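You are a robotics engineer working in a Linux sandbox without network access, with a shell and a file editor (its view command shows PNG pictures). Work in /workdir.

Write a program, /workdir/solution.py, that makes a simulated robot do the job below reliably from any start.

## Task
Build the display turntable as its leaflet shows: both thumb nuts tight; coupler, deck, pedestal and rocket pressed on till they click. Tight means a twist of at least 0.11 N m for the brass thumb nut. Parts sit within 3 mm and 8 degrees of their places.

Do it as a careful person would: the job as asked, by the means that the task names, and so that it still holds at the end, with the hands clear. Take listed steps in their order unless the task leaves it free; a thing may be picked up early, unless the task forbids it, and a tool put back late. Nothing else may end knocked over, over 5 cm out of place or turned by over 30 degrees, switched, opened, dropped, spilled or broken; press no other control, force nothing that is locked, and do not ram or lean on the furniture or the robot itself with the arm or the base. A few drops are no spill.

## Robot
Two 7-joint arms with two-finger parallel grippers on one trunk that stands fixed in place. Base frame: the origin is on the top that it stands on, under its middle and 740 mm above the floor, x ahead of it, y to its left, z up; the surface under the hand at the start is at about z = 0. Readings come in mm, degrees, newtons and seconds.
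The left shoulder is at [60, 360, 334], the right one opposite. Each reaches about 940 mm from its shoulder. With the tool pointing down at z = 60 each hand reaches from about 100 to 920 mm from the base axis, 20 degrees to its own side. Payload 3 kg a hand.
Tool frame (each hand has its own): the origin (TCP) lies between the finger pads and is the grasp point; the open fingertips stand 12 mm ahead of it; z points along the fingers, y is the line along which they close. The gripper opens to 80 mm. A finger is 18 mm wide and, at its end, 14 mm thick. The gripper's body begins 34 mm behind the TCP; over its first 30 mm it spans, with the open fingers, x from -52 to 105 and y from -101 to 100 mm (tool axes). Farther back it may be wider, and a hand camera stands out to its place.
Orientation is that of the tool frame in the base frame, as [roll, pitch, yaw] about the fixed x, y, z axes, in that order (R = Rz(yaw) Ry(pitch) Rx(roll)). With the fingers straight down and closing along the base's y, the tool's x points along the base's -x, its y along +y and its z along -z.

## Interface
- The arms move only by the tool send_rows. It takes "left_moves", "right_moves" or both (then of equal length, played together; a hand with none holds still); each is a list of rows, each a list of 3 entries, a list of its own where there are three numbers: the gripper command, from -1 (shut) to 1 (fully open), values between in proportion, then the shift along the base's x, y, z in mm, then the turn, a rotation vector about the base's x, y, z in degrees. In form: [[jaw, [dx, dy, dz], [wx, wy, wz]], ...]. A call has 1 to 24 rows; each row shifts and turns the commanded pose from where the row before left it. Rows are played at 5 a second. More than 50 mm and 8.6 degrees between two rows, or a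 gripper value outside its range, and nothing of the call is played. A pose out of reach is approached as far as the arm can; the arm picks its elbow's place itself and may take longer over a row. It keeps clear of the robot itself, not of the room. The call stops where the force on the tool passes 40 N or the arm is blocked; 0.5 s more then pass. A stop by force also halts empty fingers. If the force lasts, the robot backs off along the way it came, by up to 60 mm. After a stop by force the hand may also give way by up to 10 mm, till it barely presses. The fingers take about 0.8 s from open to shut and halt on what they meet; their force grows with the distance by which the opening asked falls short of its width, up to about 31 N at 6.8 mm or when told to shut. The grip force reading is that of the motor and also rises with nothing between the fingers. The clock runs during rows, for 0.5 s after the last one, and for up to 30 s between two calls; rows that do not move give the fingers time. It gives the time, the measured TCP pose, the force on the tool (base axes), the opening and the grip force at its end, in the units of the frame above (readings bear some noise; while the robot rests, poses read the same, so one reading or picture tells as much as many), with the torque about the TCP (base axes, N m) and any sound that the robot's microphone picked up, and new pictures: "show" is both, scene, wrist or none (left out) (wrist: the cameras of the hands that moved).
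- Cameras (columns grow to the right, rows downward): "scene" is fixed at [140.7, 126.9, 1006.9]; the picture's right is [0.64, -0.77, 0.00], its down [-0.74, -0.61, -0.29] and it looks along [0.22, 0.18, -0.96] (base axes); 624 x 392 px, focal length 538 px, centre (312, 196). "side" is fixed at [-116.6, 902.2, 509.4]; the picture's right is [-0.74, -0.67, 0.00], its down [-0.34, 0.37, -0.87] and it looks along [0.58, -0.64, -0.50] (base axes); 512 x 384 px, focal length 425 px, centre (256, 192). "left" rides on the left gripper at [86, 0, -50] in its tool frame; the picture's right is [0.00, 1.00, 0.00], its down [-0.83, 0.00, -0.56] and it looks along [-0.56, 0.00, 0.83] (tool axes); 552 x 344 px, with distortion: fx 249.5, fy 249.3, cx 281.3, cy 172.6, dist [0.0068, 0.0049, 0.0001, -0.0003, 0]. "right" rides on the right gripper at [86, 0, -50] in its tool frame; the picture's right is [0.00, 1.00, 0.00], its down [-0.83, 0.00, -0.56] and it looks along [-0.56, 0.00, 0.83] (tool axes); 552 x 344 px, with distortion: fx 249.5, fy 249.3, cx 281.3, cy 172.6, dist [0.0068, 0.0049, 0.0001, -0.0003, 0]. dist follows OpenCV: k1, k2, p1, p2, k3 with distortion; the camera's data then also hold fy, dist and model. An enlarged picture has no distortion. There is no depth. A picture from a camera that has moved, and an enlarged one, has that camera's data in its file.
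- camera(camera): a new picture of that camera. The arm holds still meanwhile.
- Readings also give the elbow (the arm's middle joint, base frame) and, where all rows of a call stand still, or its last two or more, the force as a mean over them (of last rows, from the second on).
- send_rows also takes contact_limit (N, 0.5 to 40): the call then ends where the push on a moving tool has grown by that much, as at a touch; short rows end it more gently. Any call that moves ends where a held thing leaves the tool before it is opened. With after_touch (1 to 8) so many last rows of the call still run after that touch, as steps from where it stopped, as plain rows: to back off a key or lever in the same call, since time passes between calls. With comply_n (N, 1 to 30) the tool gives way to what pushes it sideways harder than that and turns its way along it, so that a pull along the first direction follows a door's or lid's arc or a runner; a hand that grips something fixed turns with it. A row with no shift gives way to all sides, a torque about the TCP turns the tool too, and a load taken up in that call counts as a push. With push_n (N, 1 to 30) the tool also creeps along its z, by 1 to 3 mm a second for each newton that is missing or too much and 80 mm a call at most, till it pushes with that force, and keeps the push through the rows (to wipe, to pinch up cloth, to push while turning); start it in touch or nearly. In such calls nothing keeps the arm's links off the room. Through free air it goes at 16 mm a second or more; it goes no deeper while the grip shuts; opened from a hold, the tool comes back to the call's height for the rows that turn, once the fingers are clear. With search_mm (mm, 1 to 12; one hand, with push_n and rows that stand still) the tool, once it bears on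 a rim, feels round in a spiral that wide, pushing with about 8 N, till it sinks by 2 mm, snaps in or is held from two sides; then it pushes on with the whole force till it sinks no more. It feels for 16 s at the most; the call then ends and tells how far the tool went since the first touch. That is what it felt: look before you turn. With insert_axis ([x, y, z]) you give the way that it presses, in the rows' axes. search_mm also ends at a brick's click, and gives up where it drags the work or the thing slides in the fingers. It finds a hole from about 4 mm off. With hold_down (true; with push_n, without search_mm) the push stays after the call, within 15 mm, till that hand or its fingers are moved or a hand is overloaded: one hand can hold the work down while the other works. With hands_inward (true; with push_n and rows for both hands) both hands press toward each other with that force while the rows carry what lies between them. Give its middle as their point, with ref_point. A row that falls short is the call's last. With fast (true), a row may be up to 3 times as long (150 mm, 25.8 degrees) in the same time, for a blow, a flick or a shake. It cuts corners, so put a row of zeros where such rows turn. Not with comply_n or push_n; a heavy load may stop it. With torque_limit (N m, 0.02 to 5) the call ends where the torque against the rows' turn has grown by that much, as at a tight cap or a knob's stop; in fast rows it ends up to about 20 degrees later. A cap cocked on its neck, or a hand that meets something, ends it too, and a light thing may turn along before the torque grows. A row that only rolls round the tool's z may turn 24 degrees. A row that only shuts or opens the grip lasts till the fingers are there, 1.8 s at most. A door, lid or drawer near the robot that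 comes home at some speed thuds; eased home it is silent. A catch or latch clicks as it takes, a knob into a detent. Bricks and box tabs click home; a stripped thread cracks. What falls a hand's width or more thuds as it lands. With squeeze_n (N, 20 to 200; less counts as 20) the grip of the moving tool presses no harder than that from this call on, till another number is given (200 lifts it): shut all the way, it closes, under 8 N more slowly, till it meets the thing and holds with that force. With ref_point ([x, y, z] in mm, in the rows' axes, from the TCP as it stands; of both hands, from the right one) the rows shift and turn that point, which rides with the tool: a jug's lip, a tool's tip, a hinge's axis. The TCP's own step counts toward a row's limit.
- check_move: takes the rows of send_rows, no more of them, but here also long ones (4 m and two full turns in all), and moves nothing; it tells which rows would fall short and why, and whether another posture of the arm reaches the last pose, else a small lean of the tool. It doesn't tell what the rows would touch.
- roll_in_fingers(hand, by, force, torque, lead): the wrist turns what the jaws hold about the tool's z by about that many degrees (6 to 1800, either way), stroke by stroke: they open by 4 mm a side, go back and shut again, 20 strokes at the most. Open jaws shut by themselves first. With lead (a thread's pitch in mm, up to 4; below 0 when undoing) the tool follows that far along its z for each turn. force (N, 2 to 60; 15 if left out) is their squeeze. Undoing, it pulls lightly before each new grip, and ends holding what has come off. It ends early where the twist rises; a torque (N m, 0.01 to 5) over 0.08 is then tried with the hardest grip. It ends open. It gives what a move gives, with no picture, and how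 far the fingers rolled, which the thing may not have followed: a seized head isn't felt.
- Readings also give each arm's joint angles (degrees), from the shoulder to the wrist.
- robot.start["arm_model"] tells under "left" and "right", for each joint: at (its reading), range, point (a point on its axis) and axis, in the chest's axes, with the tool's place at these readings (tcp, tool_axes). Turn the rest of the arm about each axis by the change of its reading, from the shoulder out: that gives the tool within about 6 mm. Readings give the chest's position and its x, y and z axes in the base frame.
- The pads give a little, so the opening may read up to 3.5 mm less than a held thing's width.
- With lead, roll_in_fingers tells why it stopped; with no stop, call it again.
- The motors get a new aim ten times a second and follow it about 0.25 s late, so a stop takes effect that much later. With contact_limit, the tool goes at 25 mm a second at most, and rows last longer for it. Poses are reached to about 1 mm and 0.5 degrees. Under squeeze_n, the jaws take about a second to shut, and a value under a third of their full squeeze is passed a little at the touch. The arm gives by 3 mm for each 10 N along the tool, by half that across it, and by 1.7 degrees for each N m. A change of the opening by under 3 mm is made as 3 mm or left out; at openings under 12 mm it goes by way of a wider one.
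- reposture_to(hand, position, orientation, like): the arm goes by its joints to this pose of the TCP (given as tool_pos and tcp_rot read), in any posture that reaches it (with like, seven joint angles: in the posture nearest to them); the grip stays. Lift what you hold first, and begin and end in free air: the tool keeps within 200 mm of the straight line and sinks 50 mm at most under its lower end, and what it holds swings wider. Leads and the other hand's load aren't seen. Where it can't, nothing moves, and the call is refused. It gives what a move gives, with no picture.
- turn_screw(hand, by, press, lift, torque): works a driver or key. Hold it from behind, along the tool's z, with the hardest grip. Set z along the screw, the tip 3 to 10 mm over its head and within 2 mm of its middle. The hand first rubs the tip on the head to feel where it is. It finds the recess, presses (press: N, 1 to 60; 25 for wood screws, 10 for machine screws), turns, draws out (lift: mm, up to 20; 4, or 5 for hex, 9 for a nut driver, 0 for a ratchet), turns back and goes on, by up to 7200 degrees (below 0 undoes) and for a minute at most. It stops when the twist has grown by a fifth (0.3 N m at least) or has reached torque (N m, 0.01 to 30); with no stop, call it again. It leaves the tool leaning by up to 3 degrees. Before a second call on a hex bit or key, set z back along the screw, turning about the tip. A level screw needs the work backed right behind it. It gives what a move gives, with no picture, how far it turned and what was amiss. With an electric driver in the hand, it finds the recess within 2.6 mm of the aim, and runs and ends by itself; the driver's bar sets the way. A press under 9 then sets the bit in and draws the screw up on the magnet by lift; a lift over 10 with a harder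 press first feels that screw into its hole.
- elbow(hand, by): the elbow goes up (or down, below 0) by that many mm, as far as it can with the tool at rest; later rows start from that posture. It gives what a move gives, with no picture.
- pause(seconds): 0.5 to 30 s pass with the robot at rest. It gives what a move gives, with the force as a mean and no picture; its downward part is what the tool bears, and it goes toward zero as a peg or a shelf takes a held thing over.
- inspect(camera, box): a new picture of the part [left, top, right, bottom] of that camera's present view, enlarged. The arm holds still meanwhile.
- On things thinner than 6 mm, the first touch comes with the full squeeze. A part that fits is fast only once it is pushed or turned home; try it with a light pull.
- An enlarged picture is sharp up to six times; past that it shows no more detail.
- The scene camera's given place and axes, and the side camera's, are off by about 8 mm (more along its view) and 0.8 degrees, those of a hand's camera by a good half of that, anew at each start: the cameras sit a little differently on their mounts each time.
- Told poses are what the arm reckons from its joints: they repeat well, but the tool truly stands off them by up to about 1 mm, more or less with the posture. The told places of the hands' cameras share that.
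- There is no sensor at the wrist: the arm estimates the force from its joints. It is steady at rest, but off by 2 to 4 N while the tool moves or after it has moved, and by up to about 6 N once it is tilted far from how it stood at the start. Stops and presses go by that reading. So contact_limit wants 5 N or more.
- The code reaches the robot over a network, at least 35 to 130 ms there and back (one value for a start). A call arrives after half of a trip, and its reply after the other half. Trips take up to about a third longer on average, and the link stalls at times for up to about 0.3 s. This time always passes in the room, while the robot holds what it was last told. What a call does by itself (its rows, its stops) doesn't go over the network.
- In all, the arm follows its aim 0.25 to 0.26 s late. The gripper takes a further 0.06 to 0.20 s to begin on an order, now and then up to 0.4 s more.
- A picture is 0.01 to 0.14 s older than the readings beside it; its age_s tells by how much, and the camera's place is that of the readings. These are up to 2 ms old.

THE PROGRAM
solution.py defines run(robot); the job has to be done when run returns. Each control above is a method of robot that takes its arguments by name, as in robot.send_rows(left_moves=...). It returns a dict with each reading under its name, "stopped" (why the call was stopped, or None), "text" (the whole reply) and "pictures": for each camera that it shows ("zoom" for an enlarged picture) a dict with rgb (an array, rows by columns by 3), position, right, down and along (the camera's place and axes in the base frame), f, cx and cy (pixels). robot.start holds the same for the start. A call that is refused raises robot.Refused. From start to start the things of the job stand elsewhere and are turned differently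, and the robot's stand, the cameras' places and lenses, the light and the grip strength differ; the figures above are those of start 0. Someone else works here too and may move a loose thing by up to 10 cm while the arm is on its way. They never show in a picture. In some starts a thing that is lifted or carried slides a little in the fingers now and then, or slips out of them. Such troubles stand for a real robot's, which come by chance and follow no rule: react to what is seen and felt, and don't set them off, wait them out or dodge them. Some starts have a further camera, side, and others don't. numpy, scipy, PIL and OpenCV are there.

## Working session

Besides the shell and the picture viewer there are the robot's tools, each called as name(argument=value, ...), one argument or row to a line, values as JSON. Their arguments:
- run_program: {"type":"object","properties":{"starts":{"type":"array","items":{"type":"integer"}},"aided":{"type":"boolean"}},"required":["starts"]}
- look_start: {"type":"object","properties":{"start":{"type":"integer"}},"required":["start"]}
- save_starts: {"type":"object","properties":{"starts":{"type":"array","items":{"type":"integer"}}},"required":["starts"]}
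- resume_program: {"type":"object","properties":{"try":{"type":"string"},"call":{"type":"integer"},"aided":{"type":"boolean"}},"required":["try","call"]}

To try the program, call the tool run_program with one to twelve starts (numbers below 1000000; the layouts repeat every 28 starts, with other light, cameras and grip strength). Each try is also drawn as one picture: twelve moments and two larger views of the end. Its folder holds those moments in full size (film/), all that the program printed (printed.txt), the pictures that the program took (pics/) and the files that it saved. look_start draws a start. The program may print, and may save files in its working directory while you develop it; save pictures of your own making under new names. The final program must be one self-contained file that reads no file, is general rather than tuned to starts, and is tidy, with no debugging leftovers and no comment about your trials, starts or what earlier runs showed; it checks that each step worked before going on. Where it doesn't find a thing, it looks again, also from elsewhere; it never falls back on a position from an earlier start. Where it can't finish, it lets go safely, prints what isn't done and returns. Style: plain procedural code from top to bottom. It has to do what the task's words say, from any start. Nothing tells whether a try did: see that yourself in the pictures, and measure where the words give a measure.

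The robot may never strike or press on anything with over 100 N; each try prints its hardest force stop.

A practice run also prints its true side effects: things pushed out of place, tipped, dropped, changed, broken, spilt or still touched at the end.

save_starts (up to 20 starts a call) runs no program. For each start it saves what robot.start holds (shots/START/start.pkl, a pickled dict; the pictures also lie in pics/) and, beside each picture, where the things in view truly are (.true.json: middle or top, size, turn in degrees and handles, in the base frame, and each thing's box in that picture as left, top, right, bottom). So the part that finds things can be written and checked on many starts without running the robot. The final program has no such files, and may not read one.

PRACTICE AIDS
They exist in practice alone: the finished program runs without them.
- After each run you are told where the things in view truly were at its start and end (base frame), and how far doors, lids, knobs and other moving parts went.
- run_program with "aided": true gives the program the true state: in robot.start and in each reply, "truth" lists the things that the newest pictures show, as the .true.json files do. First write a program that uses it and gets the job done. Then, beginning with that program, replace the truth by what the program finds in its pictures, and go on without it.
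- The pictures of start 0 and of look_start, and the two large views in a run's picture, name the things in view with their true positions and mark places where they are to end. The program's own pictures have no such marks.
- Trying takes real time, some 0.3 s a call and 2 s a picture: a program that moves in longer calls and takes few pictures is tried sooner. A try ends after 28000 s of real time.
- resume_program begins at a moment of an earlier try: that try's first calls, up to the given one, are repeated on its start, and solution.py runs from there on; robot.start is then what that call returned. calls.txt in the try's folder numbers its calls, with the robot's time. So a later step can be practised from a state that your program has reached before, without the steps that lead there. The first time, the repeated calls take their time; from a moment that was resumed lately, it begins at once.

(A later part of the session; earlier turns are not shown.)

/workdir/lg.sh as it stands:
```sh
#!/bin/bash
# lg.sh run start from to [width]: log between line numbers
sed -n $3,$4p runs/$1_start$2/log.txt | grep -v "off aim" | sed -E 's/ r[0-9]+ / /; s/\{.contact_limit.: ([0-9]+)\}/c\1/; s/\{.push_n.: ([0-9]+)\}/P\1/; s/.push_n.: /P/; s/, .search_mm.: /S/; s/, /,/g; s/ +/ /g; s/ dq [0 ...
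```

```bash
cd /workdir; cat src/i_looking.py
```

```text
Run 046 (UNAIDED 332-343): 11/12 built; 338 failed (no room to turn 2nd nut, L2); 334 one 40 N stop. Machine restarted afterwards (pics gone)
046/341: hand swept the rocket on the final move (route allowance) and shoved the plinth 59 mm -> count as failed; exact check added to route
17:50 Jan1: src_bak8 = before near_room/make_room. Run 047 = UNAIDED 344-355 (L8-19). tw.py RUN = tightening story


# ---------------------------------------------------------------- looking with the left hand's camera

# Where the camera stands to look over the whole top; each search goes on to the next list.
STATIONS = [[(370, y, 470) for y in (660, 420, 180, -60)], [(440, y, 430) for y in (-120, 90, 300, 510, 720)],
            [(330, y, 520) for y in (760, 530, 280, 40)]]
SURVEY_BOXES = [(138, 0, 414, 184), (138, 160, 414, 344)]
FINGER_BOX, FINGER_OPENING = (120, 170, 440, 344), 50


def take_view(cell, box=None):
    """A picture from the hand at rest: of this part of what its camera sees, or of all."""
    if not cell.at_rest:
        call(cell, "pause", seconds=0.5)
    box = [int(side) for side in ((0, 0, *cell.lens.size) if box is None else box)]
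    picture, tool = call(cell, "inspect", camera="left", box=box)["pictures"]["zoom"], tool_now(cell)
    screens = [(finger_shape(cell.now["left_opening"]), tool)] + ([(cell.held.shape, tool @ cell.held.hold)] if cell.held else [])
    return SimpleNamespace(
        tool=tool, camera=tool @ cell.mount, f=picture["f"], centre=np.array([picture["cx"], picture["cy"]]) - 0.5, screens=screens,
        size=np.array(picture["rgb"].shape[1::-1]), image=cv2.GaussianBlur(np.float32(picture["rgb"]), (0, 0), 0.8) * cell.gains)


def close_view(cell, point, radius):
    """An enlarged picture of what lies within this radius of the point."""
    lens, seen = cell.lens, moved(inv(tool_now(cell) @ cell.mount), point)
    depth = max(seen[2], 40)
    half = lens.size / 2 * np.clip(2 * radius * lens.f / depth / lens.size[1], 1 / 6, 1)
    middle = np.clip(seen[:2] / depth * lens.f + lens.centre, half, lens.size - half)
    return take_view(cell, np.r_[middle - half, middle + half])


def point_camera(cell, target, distance, pitch=10, yaw=0):
    """Bring the camera this far from the target, with the hand as near to this yaw as the arm allows."""
    around, options = surroundings(cell), []
    for turn, flatter, farther in product(range(-150, 181, 30), (0, 20), (0, 60)):
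        pose = pointing_down(STILL, yaw + turn, pitch - flatter)
        pose[:3, 3] = target - moved(pose @ cell.mount, (distance + farther) * UP)
        joints = postures(pose)
        if len(joints):
            cost = posture_cost(joints, arm_room(joints, around, True, load_points(cell)), around)
            options.append(SimpleNamespace(cost=cost.min() + abs(turn) + 2 * flatter + farther, joints=joints[cost.argmin()]))
    if not cheapest(options):
        raise RuntimeError("the camera can't be brought to where it would see")
    travel(cell, cheapest(options).joints)


def go_to_station(cell, station):
    point_camera(cell, station * (1 - UP), station[2], pitch=34)


def survey(cell):
    """Pictures of the whole top, from other places than the last time."""
    views, cell.surveys = [], cell.surveys + 1
    for station in STATIONS[(cell.surveys - 1) % len(STATIONS)]:
        go_to_station(cell, station)
        if not cell.held:
            set_jaws(cell, WIDE_OPEN)
        views += [take_view(cell, box) for box in SURVEY_BOXES]
    for view in views:
        read_colours(view)
    return views


def finger_marks(opening):
    """The lines on the fingers that face the camera: each tip, and both borders of the light side."""
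    lines = [((3, 10.8), (8.5, 10.8)), ((9.55, 7), (9.55, -5)), ((14.35, 6), (14.35, -4))]
    marks = [(np.array([(8.75, side * (opening / 2 + y), z) for y, z in line]), np.array([1.0, 0, 0])) for line in lines for side in (1, -1)]
    return make_shape([(None, box((0, 1), (0, 1), (-101, -100)))], marks, 0.4)


def find_fingers(view, opening):
    """How far the dark fingertips stand, in the view, from where the camera's mount puts them."""
    dark_then_light = ([((y, 9.9), (y, 11.9)) for y in np.linspace(3, 8.5, 6)] + [((8.8, z), (10.3, z)) for z in np.linspace(-5, 7, 6)]
                       + [((6, z), (13, z)) for z in (-4, 1, 6)])
    steps, brightness, score = np.arange(-14, 14.1, 0.5), np.log(view.image.mean(2) + 6), 0
    shifts = box(steps, steps, steps)
    for pair, side in product(dark_then_light, (1, -1)):
        pixels = [project(view, moved(view.tool, shifts + (8.75, side * (opening / 2 + y), z))) for y, z in pair]
        dark, light = (brightness[tuple(np.int32(np.clip(each + 0.5, 0, view.size - 1)).T[::-1])] for each in pixels)
        score = score + np.clip(light - dark, -0.6, 0.6)
    return shifts[score.argmax()]


def calibrate_on_fingers(cell, view, shift=STILL):
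    """Correct the camera's mount so that the fingers are seen where they are; gives how well they match."""
    view.camera, view.screens = view.tool @ cell.mount, []
    pose, share = fit([view], finger_marks(cell.now["left_opening"]), view.tool @ frame(shift), np.array([1.5, 1.5, 1.5, 0, 0, 0.7]), 1.2,
                      view.tool[:3, :3], STILL)
    log("fingers", vec(inv(view.tool) @ pose), share); shot("fingers", view, [(finger_marks(cell.now["left_opening"]), pose)])  #dbg
    if share > 0.4:
        cell.mount = inv(pose) @ view.camera
    return share


def prepare_camera(cell):
    """Set the camera's colours by the wooden top, and its place on the hand by the fingers."""
    for station in (STATIONS[0][2], STATIONS[0][1], STATIONS[1][2]):
        go_to_station(cell, station)
        set_jaws(cell, FINGER_OPENING)
        cell.gains = cell.gains * white_balance([take_view(cell)])
        view = take_view(cell, FINGER_BOX)
        if calibrate_on_fingers(cell, view, find_fingers(view, cell.now["left_opening"])) > 0.4:
            cell.calibrated = True
            return
    raise RuntimeError("the hand's camera doesn't show the fingers")


def level_camera(cell):
    """Turn the camera's mount till the plinth, seen from close by, lies level."""
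    view = close_view(cell, moved(cell.plinth.pose, TOP * UP), 110)
    set_jaws(cell, FINGER_OPENING)
    fingers = take_view(cell, FINGER_BOX)
    for _ in range(2):
        view.camera = view.tool @ cell.mount
        pose, share = fit([view], cell.plinth.shape, cell.plinth.pose, np.array([6, 6, 3, 1, 1, 2]), 6)
        eye, tilt = view.camera[:3, 3], np.degrees(cross(pose[:3, 2], UP))
        log("level", vec(pose), share)  #dbg
        if share < 0.5 or norm(tilt) > 2:
            raise RuntimeError("the plinth doesn't show clearly")
        levelling = frame(eye, tilt) @ frame(-eye)
        cell.mount, cell.plinth.pose = inv(view.tool) @ levelling @ view.camera, levelling @ pose
        calibrate_on_fingers(cell, fingers)


def find_plinth(cell, views):
    """Find the plinth in the survey, then look closely for its exact pose and for which way round it stands."""
    plinth, before = cell.plinth, cell.plinth.pose
    for found in detect(views, {"plinth": plinth.shape})[:2]:
        plinth.pose = found.pose
        point_camera(cell, moved(plinth.pose, TOP * UP), 270)
        view = take_view(cell)
        plinth.pose = fit([view], plinth.shape, plinth.pose, np.array([6, 6, 3, 0, 0, 3]), 10)[0]
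        view = close_view(cell, moved(plinth.pose, TOP * UP), 110)
        fits = [fit([view], plinth.shape, plinth.pose @ spin(turn), np.array([2, 2, 2, 0.5, 0.5, 1]), 3) for turn in (0, 90, 180, 270)]
        pose, share = max(fits, key=lambda entry: entry[1] - apart(entry[0], before)[1] / 9000)
        plinth.pose = frame(turn=np.degrees(cross(pose[:3, 2], UP))) @ pose
        plinth.pose[:3, 3] = pose[:3, 3]
        log("plinth", vec(plinth.pose), [round(s, 2) for _, s in fits], true_of(cell, plinth)); shot("plinth", view, [(plinth.shape, pose)])  #dbg
        if share > 0.45:
            return
    plinth.pose = before
    raise RuntimeError("the plinth is not to be seen")


def track_plinth(cell, motions=(np.eye(4),)):
    """Bring the plinth's pose up to date from where the hand is; tells whether it was seen near where one of these motions takes it."""
    plinth, view = cell.plinth, take_view(cell)
    fits = [fit([view], plinth.shape, plinth.pose @ motion, np.array([4, 4, 0.7, 0, 0, 3]), 6) for motion in motions]
    pose, share = max(fits, key=lambda entry: entry[1])
    log("track", vec(pose), round(share, 2), true_of(cell, plinth), true_nuts()); shot("track", view, [(plinth.shape, pose)])  #dbg
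    if share > 0.4:
        plinth.pose = pose
    return share > 0.4


def refresh(cell, views):
    """Bring what is known of the loose things up to date with these views: first what others may lie on, then the rest."""
    wanted = [step.name for step in cell.steps if not step.turns]
    for names in ({"rack"} | {"deck"} & set(wanted), set(wanted) - {"deck"}):
        for thing in [thing for thing in cell.things if thing.name in names]:
            showing = [view for view in views if in_sight(view, thing, cell.things)]
            if showing:
                seen = judged(showing, thing)
                thing.pose, thing.sureness = seen.pose, seen.sureness
                log_thing("lost" if seen.sureness < 0.2 else "kept", cell, thing)  #dbg
        cell.things = [thing for thing in cell.things if thing.sureness > 0.2]
        for thing in detect(views, {name: SHAPES[name] for name in sorted(names)}, cell.things):
            if thing.sureness > 0.35 or sum(other.name == thing.name for other in cell.things) < wanted.count(thing.name):
                cell.things.append(thing)
                log_thing("new", cell, thing)  #dbg
        for view in views if "rack" in names else ():
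            rub_out_racks(view, cell.things)


def take_stock(cell, views):
    """Work out from a survey where everything stands, and where the top is bare."""
    for view in views:
        view.camera = view.tool @ cell.mount
    cell.things = [cell.plinth] + (find_leaflets(views, cell.plinth.pose[0, 3] + 90) or [t for t in cell.things if t.name == "leaflet"])
    log("leaflets", [vec(t.pose) for t in cell.things[1:]])  #dbg
    refresh(cell, views)
    cell.ground, cell.stale = open_ground(views, surroundings(cell).points), False
    log_missing(cell)  #dbg


def look_over(cell):
    views = survey(cell)
    find_plinth(cell, views)
    if cell.first_place is None:
        level_camera(cell)
        cell.first_place = cell.plinth.pose
    take_stock(cell, views)
    return views


def open_wide(cell):
    """Take empty fingers out of the camera's way, if there is room."""
    around = changed(surroundings(cell), opening=WIDE_OPEN)
    if not cell.held and hand_room(around.points, cell.aim, WIDE_OPEN) > 4 and arm_room(around.joints[None], around) > 0:
        set_jaws(cell, WIDE_OPEN)


def look_around(cell):
    """See what lies under the hand."""
    open_wide(cell)
    view = take_view(cell)
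    read_colours(view)
    refresh(cell, [view])
    shot("around", view, [(t.shape, t.pose) for t in cell.things])  #dbg


def views_round(cell, thing):
    """Close views of the thing from three sides, or from as many as the arm can reach."""
    views, colour = [], KINDS[thing.name].colour
    for pitch, yaw in ((20, 0), (-5, 70), (-5, -70)):
        try:
            point_camera(cell, middle_of(thing), max(220, 3.5 * thing.shape.radius), pitch, yaw)
        except RuntimeError:
            continue
        set_jaws(cell, WIDE_OPEN)
        view = close_view(cell, middle_of(thing), 1.3 * thing.shape.radius + 20)
        read_colours(view)
        rub_out_racks(view, cell.things)
        if colour in ("black", "teal"):  # where the light falls on these, they look like steel
            view.colours[colour] += view.colours["steel"]
        views.append(view)
    return views


def put_in_stock(cell, thing):
    """Know this thing instead of whichever loose one of its colour was taken to lie in its place."""
    def same(other):
        known = KINDS[other.name]
        return known.grips and known.colour == KINDS[thing.name].colour and norm(middle_of(other) - middle_of(thing)) < 0.6 * thing.shape.radius

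    cell.things = [other for other in cell.things if not same(other)] + [thing]


def study(cell, thing):
    """Look at a doubtful part from several sides. Gives it as it really lies, or None if it is no such part."""
    views = views_round(cell, thing)
    if not views:
        return None
    cell.things = [other for other in cell.things if other is not thing]
    seen = in_any_pose(views, thing, cell.things)
    dump_study(cell, thing, views, seen)  #dbg
    level = toppled(seen.name, seen.pose, floor_at(views[0], project(views[0], middle_of(seen)), cell.things))
    angle = apart(level, seen.pose)[1] if KINDS[seen.name].symmetry else abs(lean_of(level) - lean_of(seen.pose))
    if angle < 6 and abs(moved(level, seen.shape.middle) - middle_of(seen))[2] < 3:
        seen.pose = frame((middle_of(seen) - moved(level, seen.shape.middle)) * (1 - UP)) @ level
    log_thing(f"study {seen.share:.2f}", cell, seen)  #dbg
    if seen.share < 0.33 or seen.sureness < 0.2 or all(explained(view, seen, [cell.plinth]) for view in views):
        return None
    put_in_stock(cell, seen)
    return seen


def measure_hold(cell):
    """See how the part really sits in the fingers; tells whether it was seen there."""
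    part = cell.held
    view = close_view(cell, moved(tool_now(cell) @ part.hold, part.shape.middle), 1.2 * part.shape.radius)
    view.screens, pads = view.screens[:1], moved(inv(part.hold), PAD * UP)
    loose, grooved = np.array([2, 0.3, 2, 0.7, 4, 1.5]), np.array([0.4, 0.3, 2, 0.4, 0.7, 3 if KINDS[part.name].symmetry else 0])

    def fitted(slide, spread):
        return fit([view], part.shape, view.tool @ slide @ part.hold, spread, 2.5, view.tool[:3, :3], pads)

    pose, share = fitted(np.eye(4), loose if part.grip.closing or slant_of(part.hold) > 5 else grooved)
    if share < 0.55:
        slides = [frame((x, 0, z + PAD), (0, turn, 0)) @ frame(-PAD * UP) for x, z, turn in product((0, 4, -4), (0, 4, 8, -3), (0, 12, -12))]
        other, best = max((fitted(slide, loose) for slide in slides), key=lambda entry: entry[1])
        pose, share = (other, best) if best > share + 0.08 else (pose, share)
    log("hold", part.name, vec(inv(view.tool) @ pose @ inv(part.hold)), round(share, 2)); shot("hold", view, [(part.shape, pose)])  #dbg
    if share > 0.3:
        part.hold = inv(view.tool) @ pose
    return share > 0.3


def sharpen_on(cell, seat, radius):
    """Shift the plinth's pose till what lies round this seat matches exactly."""
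    plinth = cell.plinth
    view = close_view(cell, moved(plinth.pose @ seat, STILL), radius)
    pose, share = fit([view], plinth.shape, plinth.pose, np.array([0.7, 0.7, 0, 0, 0, 0]), 1.5)
    log("sharpen", (pose - plinth.pose)[:3, 3], round(share, 2)); shot("sharpen", view, [(plinth.shape, pose), *view.screens[1:]])  #dbg
    if share > 0.4:
        plinth.pose = pose


def seen_on_seat(cell, name, seat, heights):
    """The pose of a part on or above its seat, or None if it isn't to be seen there from any side."""
    shape, plinth, tracked = SHAPES[name], cell.plinth, True
    under = joined([(SHAPES["plinth"], np.eye(4))] + [(SHAPES[other], at) for other, at in cell.built if at is not seat])
    middle, spread = shape.middle + np.mean(heights) * UP, np.array([0.4, 0.4, 2, 0, 0, 4 if KINDS[name].symmetry else 0])
    for yaw in (None, 0, 90, -90):
        if yaw is not None:
            leave(cell)
            if not tracked:
                look_over(cell)
            point_camera(cell, moved(plinth.pose @ seat, middle), 220, yaw=yaw)
        tracked = track_plinth(cell)
        if tracked:
            view = close_view(cell, moved(plinth.pose @ seat, middle), 1.2 * shape.radius + 0.5 * max(heights))
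            fits = [fit([view], shape, raised(plinth.pose @ seat, height), spread, 2, screens=[(under, plinth.pose)]) for height in heights]
            pose, share = max(fits, key=lambda entry: entry[1])
            log("seen", name, vec(inv(plinth.pose @ seat) @ pose), [round(s, 2) for _, s in fits], true_of(cell, thing_at(name, pose))); shot("seen", view, [(shape, pose)], [(under, plinth.pose)])  #dbg
            if share > 0.4:
                return pose
    return None
```

```bash
cd /workdir; ./lg.sh 047 353 1394 1548 190
```

```text
===== coupler False 2195.9
 #1262 t2197.1 send1 [264.6,404.2,105.5] [D,-5.1,-136.4] F[2.0,0.1,-1.0] w80.0 
plan (77,True,([245.9 ,742.55, 26.5 , 54.43,171.57, -0. ]),([-67., -5., 3., 151., 1., 34.,-100.])) coupler [245.9 742.55 12.75] lean 0 yaw 10 sure 0.63 
 #1263 t2203.4 send1 [265.0,404.6,105.4] [D,-5.1,-136.5] F[1.6,0.9,-1.3] w18.5 
 #1264 t2206.2 repo0 [406.7,666.3,149.2] [171.2,23.3,177.8] F[-0.3,0.8,-0] w18.5 
 #1265 t2208.5 repo0 [245.7,742.1,174.7] [D,0.3,144.7] F[3.0,0.7,-1.0] w18.5 
 #1266 t2209.7 send3 [245.8,743.0,96.4] [D,0.3,144.8] F[1.3,0.0,-0.3] w18.5 
 #1267 t2211.1 send1 [246.4,742.3,96.3] [D,-0.1,144.8] F[2.1,0.0,-0.1] w80.0 
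close 0.83 coupler [245.09 743.96 12.75] lean 0 yaw 10 sure 0.67 T?
 #1271 t2214.0 send1 [246.4,742.3,96.3] [D,-0.1,144.8] F[2.1,0.0,0.0] w18.5 
 #1272 t2216.0 send7c12 [245.0,743.6,65.8] [D,-0.1,144.7] F[2.3,2.4,2.4] w18.5 
 #1273 t2218.3 send9c9 [245.5,743.5,27.2] [D,-0.1,144.8] F[1.4,0.4,0.7] w18.5 
 #1274 t2219.3 send1 [245.5,743.5,27.3] [D,-0.1,144.8] F[1.5,0.5,0.7] w8.7 
 #1275 t2220.4 send3 [245.7,743.6,42.2] [D,-0.1,144.8] F[1.9,0.5,0.0] w8.7 
 #1276 t2221.6 send3 [245.3,743.1,96.2] [D,-0.1,144.7] F[0.2,1.3,-2.2] w8.7 
 #1277 t2222.9 send4 [246.0,741.7,175.1] [D,-0.1,144.7] F[2.1,-0.6,-1.6] w8.7 
mount [313.81 451.02 81.86 -66.53 167.25 -0. ] [-78. 11. 65. 149. 159. -28. -131.] 74
refused [-67. -5. 3. 151. 0. 34. -100.] [-78. 11. 65. 149. 159. -28. -131.] 4 reposture_to was refused: it found no way there; nothing moved
 #1278 t2225.8 repo0 [371.0,699.1,159.0] [167.0,24.1,179.6] F[-0.1,1.4,0] w8.7 
refused [-67. 3. 29. 150. 80. 3. -116.] [-78. 11. 65. 149. 159. -28. -131.] 3 reposture_to was refused: it found no way there; nothing moved
 #1279 t2227.5 repo0 [350.6,608.4,129.6] [173.3,19.1,-155.9] F[1.0,0.5,0] w8.9 
 #1280 t2229.2 repo0 [313.8,451.3,126.4] [D,-0.2,-136.7] F[2.3,1.5,-0.8] w8.9 
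hold coupler [-4.41 -0.09 3.79 0.07 9.7 -1.08] 0.4
track [314.47 451.32 -0.19 0. -0. -91.78] 0.78 T? 
 #1284 t2232.1 send2 [311.4,447.5,114.4] [D,9.6,-137.9] F[1.5,2.0,-1.6] w8.9 
 #1285 t2233.5 send4c9 [310.8,447.5,99.4] [D,9.7,-137.9] F[1.0,2.2,-0.1] w8.9 
hold coupler [0.01 -0.1 -0.02 -0.31 -0.67 0.05] 0.42
track [314.25 451.16 -0.23 0. -0. -91.72] 0.71 T? 
sharpen [-0.19 -0.3 0. ] 0.57
 #1290 t2236.4 send1 [310.1,447.0,94.6] [D,9.1,-137.7] F[1.5,1.3,0.6] w8.9 
 #1291 t2239.1 send13c7 [310.9,448.2,87.2] [D,9.1,-137.8] F[2.6,1.8,4.5] w8.9 stopped in row 11 TOUCH
gap 3.0 of 8 peck 0
 #1292 t2240.4 send4P8 [310.9,448.3,86.7] [D,9.3,-137.7] F[4.1,4.5,8.3] w8.9 
gap at 8 2.5 
 #1293 t2241.8 send4P14 [311.9,449.3,84.0] [D,9.4,-137.8] F[6.2,7.8,9.8] w8.9 
gap at 14 -0.2 
 #1294 t2243.1 send4P22 [311.8,449.0,82.0] [D,9.6,-137.7] F[5.2,6.5,12.3] w8.9 heard: snap
gap at 22 -2.2 snap
 #1295 t2244.5 send1 [311.2,449.1,82.0] [D,9.6,-137.7] F[-1.5,3.4,5.2] w17.2 
 #1296 t2245.7 send3 [310.1,447.2,97.0] [D,9.2,-137.7] F[1.3,0.6,-0.8] w16.9 
 #1297 t2247.4 send2 [310.4,447.6,125.5] [D,9.2,-137.7] F[0.1,1.1,-0.9] w16.9 
 #1298 t2248.7 send1 [310.5,447.6,125.6] [D,9.2,-137.7] F[0.1,1.3,-0.5] w79.5 
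track [313.28 450.46 -0.17 0. -0. -91.83] 0.7 T? 
seen coupler [-0.08 -0.13 -0.8 0. 0. -2.43] [0.32,0.22,0.23,0.12] T?
 #1302 t2251.6 send2 [312.2,448.8,126.1] [D,-0.5,-136.8] F[1.2,0.5,-0.4] w79.5 
 #1303 t2254.7 repo0 [461.5,497.4,232.8] [-170.5,22.5,-166.1] F[1.5,0.2,-0] w79.5 
 #1304 t2257.6 repo0 [304.0,451.8,208.9] [D,-10.0,179.8] F[2.0,1.4,0.6] w79.5 
track [313.01 450.21 0.15 0. -0. -91.68] 0.76 T? 
seen coupler [-0.16 0.17 -0.68 -0. -0. 0.52] [0.22,0.17,0.14,0.16] T?
 #1308 t2260.7 repo0 [304.7,446.7,208.7] [D,-9.9,-150.0] F[0.8,1.0,-0.9] w79.5 
track [312.95 450.43 0.35 0. -0. -91.67] 0.72 T? 
seen coupler [-0.2 0.13 -0.73 -0. 0. -1.29] [0.27,0.16,0.16,0.2] T?
 #1312 t2266.4 repo0 [314.5,506.4,197.3] [D,10.0,90.0] F[2.1,0.1,0.0] w79.5 
track [312.95 450.99 0.07 0. -0. -91.71] 0.75 T? 
seen coupler [-0. -0.06 -0.52 0. 0. -2.55] [0.31,0.18,0.18,0.13] T?
TROUBLE the coupler is not home on its seat
===== coupler False 2267.4
 #1316 t2271.1 repo0 [375.0,762.9,428.5] [D,-33.9,179.6] F[2.6,1.0,-0.5] w79.5 
 #1320 t2274.2 repo0 [374.6,532.6,428.6] [D,-33.9,179.8] F[1.9,2.2,-1.2] w79.5 
 #1324 t2277.2 repo0 [375.1,282.9,428.8] [D,-33.8,179.8] F[3.3,1.1,-0.6] w79.5 
 #1328 t2280.0 repo0 [374.5,43.1,428.6] [D,-33.9,-179.9] F[2.2,1.9,-0.1] w79.5 
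 #1332 t2289.7 repo0 [330.1,388.7,443.0] [172.3,-16.6,-179.2] F[2.3,2.1,-1] w79.5 
 #1333 t2291.5 repo0 [266.7,478.6,263.0] [D,-10.0,150.2] F[1.5,1.2,1.1] w79.5 
plinth [312.28 450.86 0.1 -0. 0. -91.73] [0.65,0.65,0.66,0.76] T?
leaflets [([638.24,468.52, 0. , 0. , 0. ,-89.58])]
new rack [389.58 674.52 6.7 ] lean 0 yaw -270 sure 0.81 T?
new deck [301.41 257.09 9.3 ] lean 0 yaw 0 sure 0.62 T?
new rocket [492. 194.68 15.2 ] lean 102 yaw -99 sure 0.60 T?
new pedestal [436.52 287.57 20.5 ] lean 0 yaw 0 sure 0.46 T?
new coupler [312.03 444.36 39.35] lean 0 yaw 80 sure 0.25 T?
stock ['coupler:0.25','deck:0.62','leaflet:1.00','pedestal:0.46','plinth:1.00','rack:0.81','rocket:0.60']
 #1337 t2305.3 repo0 [326.6,446.2,175.7] [D,-19.8,180.0] F[2.2,0.8,0.5] w79.5 
 #1340 t2311.8 repo0 [366.7,377.5,145.9] [D,25.0,-49.9] F[1.6,1.5,-0.4] w79.5 
 #1343 t2315.0 repo0 [525.8,453.6,224.6] [-169.9,16.8,-0.9] F[2.2,1.9,-0] w79.5 
 #1344 t2316.9 repo0 [329.3,467.1,129.4] [-154.0,29.3,55.3] F[4.8,1.2,0] w79.5 
 #1345 t2318.7 repo0 [321.5,488.0,169.0] [D,5.1,80.1] F[1.7,0.2,-0.9] w79.5 
study 0.30 coupler [313.09 450.5 62.36] lean 170 yaw -10 sure 0.24 T?
 #1348 t2330.9 repo0 [224.6,526.2,157.8] [-132.3,5.2,148.3] F[3.2,0.2,-1] w79.5 
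 #1349 t2333.8 repo0 [415.3,662.9,378.8] [D,-34.0,-180.0] F[2.6,1.2,-1.5] w79.5 
 #1353 t2337.3 repo0 [415.4,422.5,379.2] [D,-33.9,179.8] F[2.2,3.2,-0.5] w79.5 
 #1357 t2340.8 repo0 [415.6,183.5,378.6] [D,-33.9,180.0] F[2.7,1.8,0.7] w79.5 
 #1361 t2343.6 repo0 [415.3,-57.0,378.6] [D,-33.9,-179.9] F[3.0,2.9,-0.8] w79.5 
 #1365 t2353.1 repo0 [383.2,363.2,441.8] [175.1,-18.0,179.3] F[1.5,0.7,0] w79.5 
 #1366 t2355.2 repo0 [266.5,478.2,263.5] [D,-10.3,150.0] F[1.9,1.5,-0.2] w79.5 
plinth [312.27 450.71 0.55 -0. -0. -91.71] [0.64,0.65,0.66,0.76] T?
leaflets [([638.22,470.21, 0. , -0. , -0. ,-89.63]),([634.24,-219.06, 0. , -0. , -0. , -89.94])]
new rack [389.85 674.36 6.7 ] lean 0 yaw 90 sure 0.75 T?
new deck [301. 256.14 9.3 ] lean 0 yaw -0 sure 0.64 T?
new rocket [492.41 195.12 15.2 ] lean 102 yaw -99 sure 0.57 T?
new pedestal [436.63 287.55 20.5 ] lean 0 yaw 0 sure 0.51 T?
new coupler [309.16 435.14 39.8 ] lean 0 yaw 80 sure 0.25 T?
stock ['coupler:0.25','deck:0.64','leaflet:1.00','leaflet:1.00','pedestal:0.51','plinth:1.00','rack:0.75','rocket:0.57']
 #1370 t2368.4 repo0 [324.1,436.3,175.9] [D,-20.1,179.8] F[1.7,1.3,0.2] w79.5 
 #1373 t2374.9 repo0 [362.9,368.1,146.5] [D,24.9,-50.1] F[0.5,1.8,-0.5] w79.5 
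 #1376 t2380.4 repo0 [331.7,426.8,224.8] [169.6,9.1,38.2] F[2.5,0.1,-0] w79.5 
 #1377 t2382.0 repo0 [318.0,478.5,169.3] [D,5.1,80.0] F[1.0,1.2,-0.4] w79.5 
study 0.45 coupler [312.71 450.08 65.83] lean 180 yaw -100 sure 0.37 T?
plan (222,False,([312.47,452.49, 83.56, 96.01,104.37,-39.77]),([-44., -14., 3., 163., 38., 68.,-153.])) coupler [312.71 450.08 65.83] lean 180 yaw -100 sure 0.37 
 #1380 t2414.4 send1 [318.0,478.4,169.5] [D,5.1,79.8] F[1.1,1.3,-0.4] w25.5 
 #1381 t2417.2 repo0 [311.7,452.6,174.8] [D,45.0,94.4] F[3.3,-0.5,0.4] w25.5 
 #1382 t2418.0 send1 [312.5,453.1,153.8] [D,45.0,94.3] F[1.5,-0.1,-0.2] w25.5 
 #1383 t2419.4 send1 [312.5,453.1,153.3] [D,45.0,94.3] F[1.7,-0.3,-0.1] w79.5 
close 0.55 coupler [313.16 450.24 65.83] lean 180 yaw -100 sure 0.39 T?
 #1387 t2427.5 send1 [311.5,452.3,153.3] [D,45.0,94.3] F[1.7,-0.4,-0.3] w25.9 
 #1388 t2429.5 send7c12 [312.9,452.7,123.8] [D,45.0,94.3] F[1.7,0.6,0.4] w25.9 
 #1389 t2431.8 send9c9 [313.0,452.6,84.1] [D,45.0,94.3] F[3.4,-0.4,0.1] w25.9 
 #1390 t2432.8 send1 [313.0,452.6,84.2] [D,45.0,94.4] F[3.7,-0.4,0.3] w8.9 
 #1391 t2433.7 send1 [313.1,452.6,84.1] [D,45.0,94.4] F[3.3,-0.4,0.1] w25.9 
TROUBLE the fingers have not closed on the coupler as they should
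===== coupler False 2433.7
 #1392 t2434.9 send3 [312.6,452.4,99.4] [D,45.0,94.4] F[2.5,-0.2,-0.2] w25.9 
 #1393 t2436.0 send3 [312.9,452.8,154.0] [D,45.1,94.9] F[2.8,0.0,-1.0] w25.9 
 #1394 t2437.0 send2 [312.4,452.1,175.1] [D,45.1,94.9] F[1.7,0.6,-1.2] w25.9 
 #1395 t2441.8 repo0 [327.2,452.0,202.3] [D,-19.8,180.0] F[2.8,1.2,-1.7] w25.9 
 #1396 t2443.4 send1 [327.1,452.0,202.2] [D,-19.8,180.0] F[2.7,1.2,-1.8] w80.0 
 #1399 t2449.3 repo0 [354.3,434.0,195.5] [D,5.0,-20.0] F[2.1,1.9,0.6] w80.0 
 #1402 t2455.4 repo0 [362.5,582.9,420.9] [158.6,-10.8,91.7] F[-0.5,1.2,-0] w80.0 
 #1403 t2457.1 repo0 [321.9,493.7,195.0] [D,4.9,79.8] F[2.3,2.3,0.1] w80.0 
study 0.48 coupler [312.77 450.1 65.52] lean 180 yaw 80 sure 0.39 T?
plan (223,False,([315.22, 449.62, 83.25,-162.1 , 14.62, 67.14]),([-25., -4., 15., 151., -13., 77.,-192.])) coupler [312.77 450.1 65.52] lean 180 yaw 80 sure 0.39 
 #1406 t2489.6 send1 [322.1,493.8,195.2] [D,4.9,79.8] F[2.4,2.2,0.0] w25.4 
 #1407 t2492.7 repo0 [314.9,449.4,174.6] [D,44.9,-10.1] F[2.3,1.3,-0.3] w25.4 
 #1408 t2493.5 send1 [314.7,449.1,153.0] [D,45.2,-10.3] F[2.8,2.5,-0.3] w25.4 
 #1409 t2494.9 send1 [314.7,449.0,153.0] [D,45.1,-10.4] F[2.8,2.5,-0.3] w80.0 
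close 0.54 coupler [312.26 450.17 65.52] lean 180 yaw 80 sure 0.36 T?
 #1413 t2502.3 send1 [314.7,449.0,152.9] [D,45.1,-10.4] F[2.8,2.5,-0.3] w26.0 
 #1414 t2504.2 send7c12 [314.3,449.9,123.2] [D,45.2,-10.3] F[2.7,1.8,-0.7] w26.0 
 #1415 t2506.6 send9c9 [314.6,449.8,83.7] [D,45.1,-10.4] F[1.9,0.4,-0.1] w26.0 
 #1416 t2507.7 send1 [314.6,449.8,83.7] [D,45.1,-10.4] F[2.0,0.8,0.0] w8.7 
 #1417 t2508.7 send1 [314.6,449.8,83.7] [D,45.1,-10.4] F[1.8,0.5,-0.2] w25.7 
TROUBLE the fingers have not closed on the coupler as they should
===== coupler False 2508.7
```

```bash
cd /workdir; ls runs/047_start353 | grep "dbg_1[23]" | tr '\n' ' '; cat mont.py | head -30; sed -n 1,200p src/d_parts.py
```

```text
dbg_1203_hold.jpg dbg_1203_hold.pkl dbg_1204_track.jpg dbg_1205_sharpen.jpg dbg_1205_sharpen.pkl dbg_1213_track.jpg dbg_1214_seen.jpg dbg_1214_seen.pkl dbg_1231_around.jpg dbg_1232_close.jpg dbg_1232_close.pkl dbg_1245_hold.jpg dbg_1245_hold.pkl dbg_1246_track.jpg dbg_1250_hold.jpg dbg_1250_hold.pkl dbg_1251_track.jpg dbg_1252_sharpen.jpg dbg_1252_sharpen.pkl dbg_1260_track.jpg dbg_1261_seen.jpg dbg_1261_seen.pkl dbg_1269_around.jpg dbg_1270_close.jpg dbg_1270_close.pkl dbg_1282_hold.jpg dbg_1282_hold.pkl dbg_1283_track.jpg dbg_1287_hold.jpg dbg_1287_hold.pkl dbg_1288_track.jpg dbg_1289_sharpen.jpg dbg_1289_sharpen.pkl dbg_1300_track.jpg dbg_1301_seen.jpg dbg_1301_seen.pkl dbg_1306_track.jpg dbg_1307_seen.jpg dbg_1307_seen.pkl dbg_1310_track.jpg dbg_1311_seen.jpg dbg_1311_seen.pkl dbg_1314_track.jpg dbg_1315_seen.jpg dbg_1315_seen.pkl dbg_1336_plinth.jpg dbg_1369_plinth.jpg dbg_1385_around.jpg dbg_1386_close.jpg dbg_1386_close.pkl import cv2,sys,numpy as np,glob
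def mont(files,out,cols=3,flip=False,scale=1,label=True):
    ims=[]
    for f in files:
        im=cv2.imread(f) if isinstance(f,str) else f
        if flip: im=im[::-1,::-1].copy()
        if scale!=1: im=cv2.resize(im,None,fx=scale,fy=scale,interpolation=cv2.INTER_CUBIC if scale>1 else cv2.INTER_AREA)
        if label and isinstance(f,str): cv2.putText(im,f.split('/')[-1][:-4],(3,14),0,0.45,(0,0,255),1)
        ims.append(im)
    H=max(i.shape[0] for i in ims); W=max(i.shape[1] for i in ims)
    rows=(len(ims)+cols-1)//cols
    M=np.zeros((rows*H,cols*W,3),np.uint8)
    for k,im in enumerate(ims): M[k//cols*H:k//cols*H+im.shape[0],k%cols*W:k%cols*W+im.shape[1]]=im
    cv2.imwrite(out,M)
if __name__=='__main__':
    a=sys.argv[1:]; flip='-f' in a; a=[x for x in a if x!='-f']
    sc=1
    if '-s' in a: i=a.index('-s'); sc=float(a[i+1]); a=a[:i]+a[i+2:]
    mont(a[2:],a[0],int(a[1]),flip,sc)


# ---------------------------------------------------------------- what is known about the things

def grip(width, heights, closing=None, at=(0, 0), mounts=True):
    """A place for the middle of the pads. `closing` is the way across flat faces; a round grip has none."""
    return SimpleNamespace(width=width, heights=heights, closing=closing, at=at, mounts=mounts)


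def end_grips(length):
    return [grip(length, (length / 2,), (0, 0, side), mounts=False) for side in (1, -1)]


def kind(colour, symmetry, rests=(), tumbles=(), tops=(), grips=(), depth=0, clicks=False, most_slant=50, easy_slant=20):
    """What a kind of thing looks like and how it is handled.

    symmetry: how many turns round its axis look alike (0: all). rests: (tilt, roll) of its ways to lie.
    tumbles: further ways in which it may come to lie when it falls.
    tops: (half length, half width, height) of what a part could fall on. depth: how far it slides onto its seat.
    most_slant: how far the fingers may lean from its axis while it is mounted; up to easy_slant no regrasp is worth it.
    """
    return SimpleNamespace(colour=colour, symmetry=symmetry, rests=[(0, 0), *rests], tumbles=list(tumbles), tops=tops,
                           grips=grips, depth=depth, clicks=clicks, most_slant=most_slant, easy_slant=easy_slant)


KINDS = {
    "plinth": kind("white", 4, tops=[(90, 90, TOP)]),
    "leaflet": kind("white", 1),
    "rack": kind("black", 2, tops=[(60, 13, 7.8)]),
    "spacer": kind("blue", 0, [(90, 0)], depth=30, grips=[grip(12.4, (15.5, 17.5, 19.5)), *end_grips(19.5)]),
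    "motor": kind("teal", 1, [], [(162, 0), (90, 144), (90, 216), (121, 144), (121, 216)], depth=10.5, grips=[
        grip(26.4, (11.5, 14, 17), (0, 1, 0), (30, 0)), grip(26.4, (11.5, 14, 17, 20), (0, -1, 0), (30, 0), mounts=False),
        grip(6.6, (35, 37.5, 40), at=(-14, 0), mounts=False), grip(48, (8, 4, 0), mounts=False)]),
    "nut": kind("brass", 0, [(90, 0), (180, 0)], [(51, 0)], depth=4, most_slant=3, grips=[
        grip(18, (12.5, 14, 15.5, 17)), grip(18, (7.5, 2, -0.5, -2), mounts=False), *end_grips(12.7)]),
    "post": kind("black", 2, [(90, 0), (90, 90)], depth=8.3, grips=[
        *(grip(20, (15.5, 18, 21), (side, 0, 0)) for side in (1, -1)), *(grip(14, (16, 21, 26), (0, side, 0)) for side in (1, -1)),
        *end_grips(41)]),
    "coupler": kind("black", 4, [], [(90, 45), (155, 45), (180, 0)], depth=8, clicks=True, grips=[
        grip(9.8, (23, 25, 27, 28.5)), grip(16.8, (3, 0, -2.5), mounts=False)]),
    "deck": kind("card", 0, tops=[(70, 70, 4)], depth=11.8, clicks=True, grips=[grip(30, (13.5, 16, 18.5))]),
    "pedestal": kind("black", 0, [(90, 0)], [(131, 0)], depth=15, clicks=True, grips=[
        grip(43.8, (11.5, 14, 17)), grip(8, (40, 43), mounts=False)]),
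    "rocket": kind("red", 4, [(102, 0), (95, 45)], depth=11, clicks=True, most_slant=62, easy_slant=62, grips=[
        grip(25, (46, 50, 54.5))]),
}
FALLS = {name: falls_of(SHAPES[name]) for name, known in KINDS.items() if known.grips}
NUT_LOOSE, NUT_TIGHT, THREAD_PITCH, NUT_OPENING, NUT_TORQUE = 52.1, 47.9, 0.7, 24, 0.16
FREE_TURN = 2136  # so far a nut spins down its thread before it can touch the motor's ear


def leaflet_steps():
    """Each part with its seat on the plinth, in the leaflet's order. The nuts are gone over twice, as one can ease the other."""
    def steps(name, seats, turns=False, free_turn=0):
        return [SimpleNamespace(name=name, seat=seat, turns=turns, free_turn=free_turn) for seat in seats]

    def on_studs(height):
        return [frame((*stud, height)) for stud in STUDS]

    return (steps("spacer", on_studs(TOP)) + steps("motor", [frame((14, 0, 28))]) + steps("nut", on_studs(NUT_LOOSE))
            + steps("nut", on_studs(NUT_TIGHT), turns=True, free_turn=FREE_TURN) + steps("nut", on_studs(NUT_TIGHT), turns=True)
            + steps("post", [spin(45 + 90 * k) @ frame((68, 0, 26.8), (0, 0, 90)) for k in range(4)])
            + steps("coupler", [frame((0, 0, 55))]) + steps("deck", [frame((0, 0, 68.7))])
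            + steps("pedestal", [frame((0, 0, 72.5))]) + steps("rocket", [frame((0, 0, 102.4))]))
```

```bash
cd /workdir; d=runs/047_start353; python mont.py v/m.png 3 $d/dbg_1270_close.jpg $d/dbg_1282_hold.jpg $d/dbg_1287_hold.jpg $d/dbg_1301_seen.jpg $d/dbg_1307_seen.jpg $d/dbg_1311_seen.jpg $d/dbg_1315_seen.jpg $d/dbg_1336_plinth.jpg $d/dbg_1386_close.jpg; cat src/y_debug.py | head -80
```

```text
import time as _time, pickle as _pickle, os as _os
np.set_printoptions(precision=2, suppress=True, linewidth=250)
_D = SimpleNamespace(log=None, n=0, truth=[], calls=0, t0=_time.time())
def vec(T): return np.r_[T[:3, 3], turn_of(T)]
def log(*a):
    if _D.log is None: _D.log = open('log.txt', 'w')
    print(*a, file=_D.log, flush=True)
def log_call(cell, control, arguments, reply):
    _D.calls += 1
    if reply.get('truth') and reply.get('pictures'): _D.truth = reply['truth']; _D.all = getattr(_D, 'all', {}); _D.all.update({(t['name'], tuple(t['centre'])): t for t in reply['truth']})
    if control in ('pause', 'inspect'): return
    n = cell.now; opts = {k: v for k, v in arguments.items() if k in ('contact_limit', 'push_n', 'search_mm', 'by')}
    extra = '; '.join(l[:170] for l in reply['text'].split('\n') if not l.startswith(('left_', 'right_', 'chest', 'time', 'left j', 'right j')))
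    like = f" dq {np.abs(np.array(arguments['like']) - n['left_joint angles']).max():.0f} dp {np.array(n['left_tool_pos']) - arguments['position']} q{np.round(n['left_joint angles'])} like{np.round(arguments['like'])}" if 'like' in arguments else ''
    log(f"  #{_D.calls} t{n['time']} r{_time.time() - _D.t0:.0f} {control[:4]}{len(arguments.get('left_moves', ''))}{opts or ''} {n['left_tool_pos']} {n['left_tcp_rot']} F{n['left_ft_force']} w{n['left_opening']} g{n['left_grip_force']}{like} {extra}")
def true_of(cell, thing):
    m = middle_of(thing); c = [(norm(m[:2] - t['centre'][:2]), k) for k, t in enumerate(_D.truth) if t['name'].endswith(thing.name)]
    if not c: return 'T?'
    t = _D.truth[min(c)[1]]
    return f"T{t['centre']} y{t.get('yaw')} t{t.get('tilt')} d{min(c)[0]:.1f}"
def log_thing(what, cell, thing):
    if what == 'kept': return
    log(what, thing.name, middle_of(thing), f"lean {lean_of(thing.pose):.0f} yaw {np.degrees(np.arctan2(thing.pose[1, 1], thing.pose[0, 1])) - 90:.0f} sure {thing.sureness:.2f}", true_of(cell, thing) if what[:4] != 'plan' else '')
def dump(cell):
    _pickle.dump(dict(things=[(t.name, t.pose, t.sureness) for t in cell.things], built=cell.built, ground=np.packbits(cell.ground), failed=cell.failed, refused=cell.refused, first=cell.first_place, joints=joints_now(cell), opening=cell.now['left_opening'], left=len(cell.steps), held=cell.held and (cell.held.name, cell.held.pose, cell.held.hold, cell.held.grip)), open(f'cell_{_D.calls:04d}.pkl', 'wb'))
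def log_missing(cell):
    log('stock', sorted(f"{t.name}:{t.sureness:.2f}" for t in cell.things))
def shot(name, view, items, screens=()):
    _D.n += 1
    im = np.uint8(np.clip(view.image, 0, 255))[:, :, ::-1].copy()
    for m, T in items:
        for a in outline(view, m, T, screens)[1]: im[int(a[1] + 0.5), int(a[0] + 0.5)] = (255, 0, 255)
    cv2.imwrite(f'dbg_{_D.calls:04d}_{name}.jpg', im, [cv2.IMWRITE_JPEG_QUALITY, 88])
    if name in ('hold', 'seen', 'close', 'sharpen'):
        _pickle.dump(dict(view={k: v for k, v in vars(view).items() if k in ('tool', 'camera', 'f', 'centre', 'size')}, poses=[T for _, T in items], call=_D.calls), open(f'dbg_{_D.calls:04d}_{name}.pkl', 'wb'))
def true_nuts():
    P = [t for t in _D.truth if t['name'].endswith('plinth')]
    return 'N' + str([(round(t['yaw'] - P[0]['yaw']) % 360, int(t['centre'][2])) for t in sorted(_D.truth, key=lambda t: t['centre'][0] + 0.4 * t['centre'][1]) if t['name'].endswith('nut') and t['centre'][2] > 45]) if P else ''
def dump_study(cell, thing, views, seen):
    m = middle_of(thing)
    _pickle.dump(dict(name=thing.name, pose=thing.pose, seen=seen.pose, things=[(t.name, t.pose) for t in cell.things], built=cell.built, opening=cell.now['left_opening'],
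        truth=[t for t in _D.truth if t['name'].endswith(thing.name)], views=[dict(tool=v.tool, camera=v.camera, f=v.f, centre=v.centre, size=v.size, png=cv2.imencode('.png', np.uint8(np.clip(v.image + 0.5, 0, 255)))[1]) for v in views]), open(f'study_{_D.calls:04d}.pkl', 'wb'))
def log_trace(e):
    import traceback
    if not isinstance(e, RuntimeError): log('TRACE', ''.join(traceback.format_exception(e)))
```

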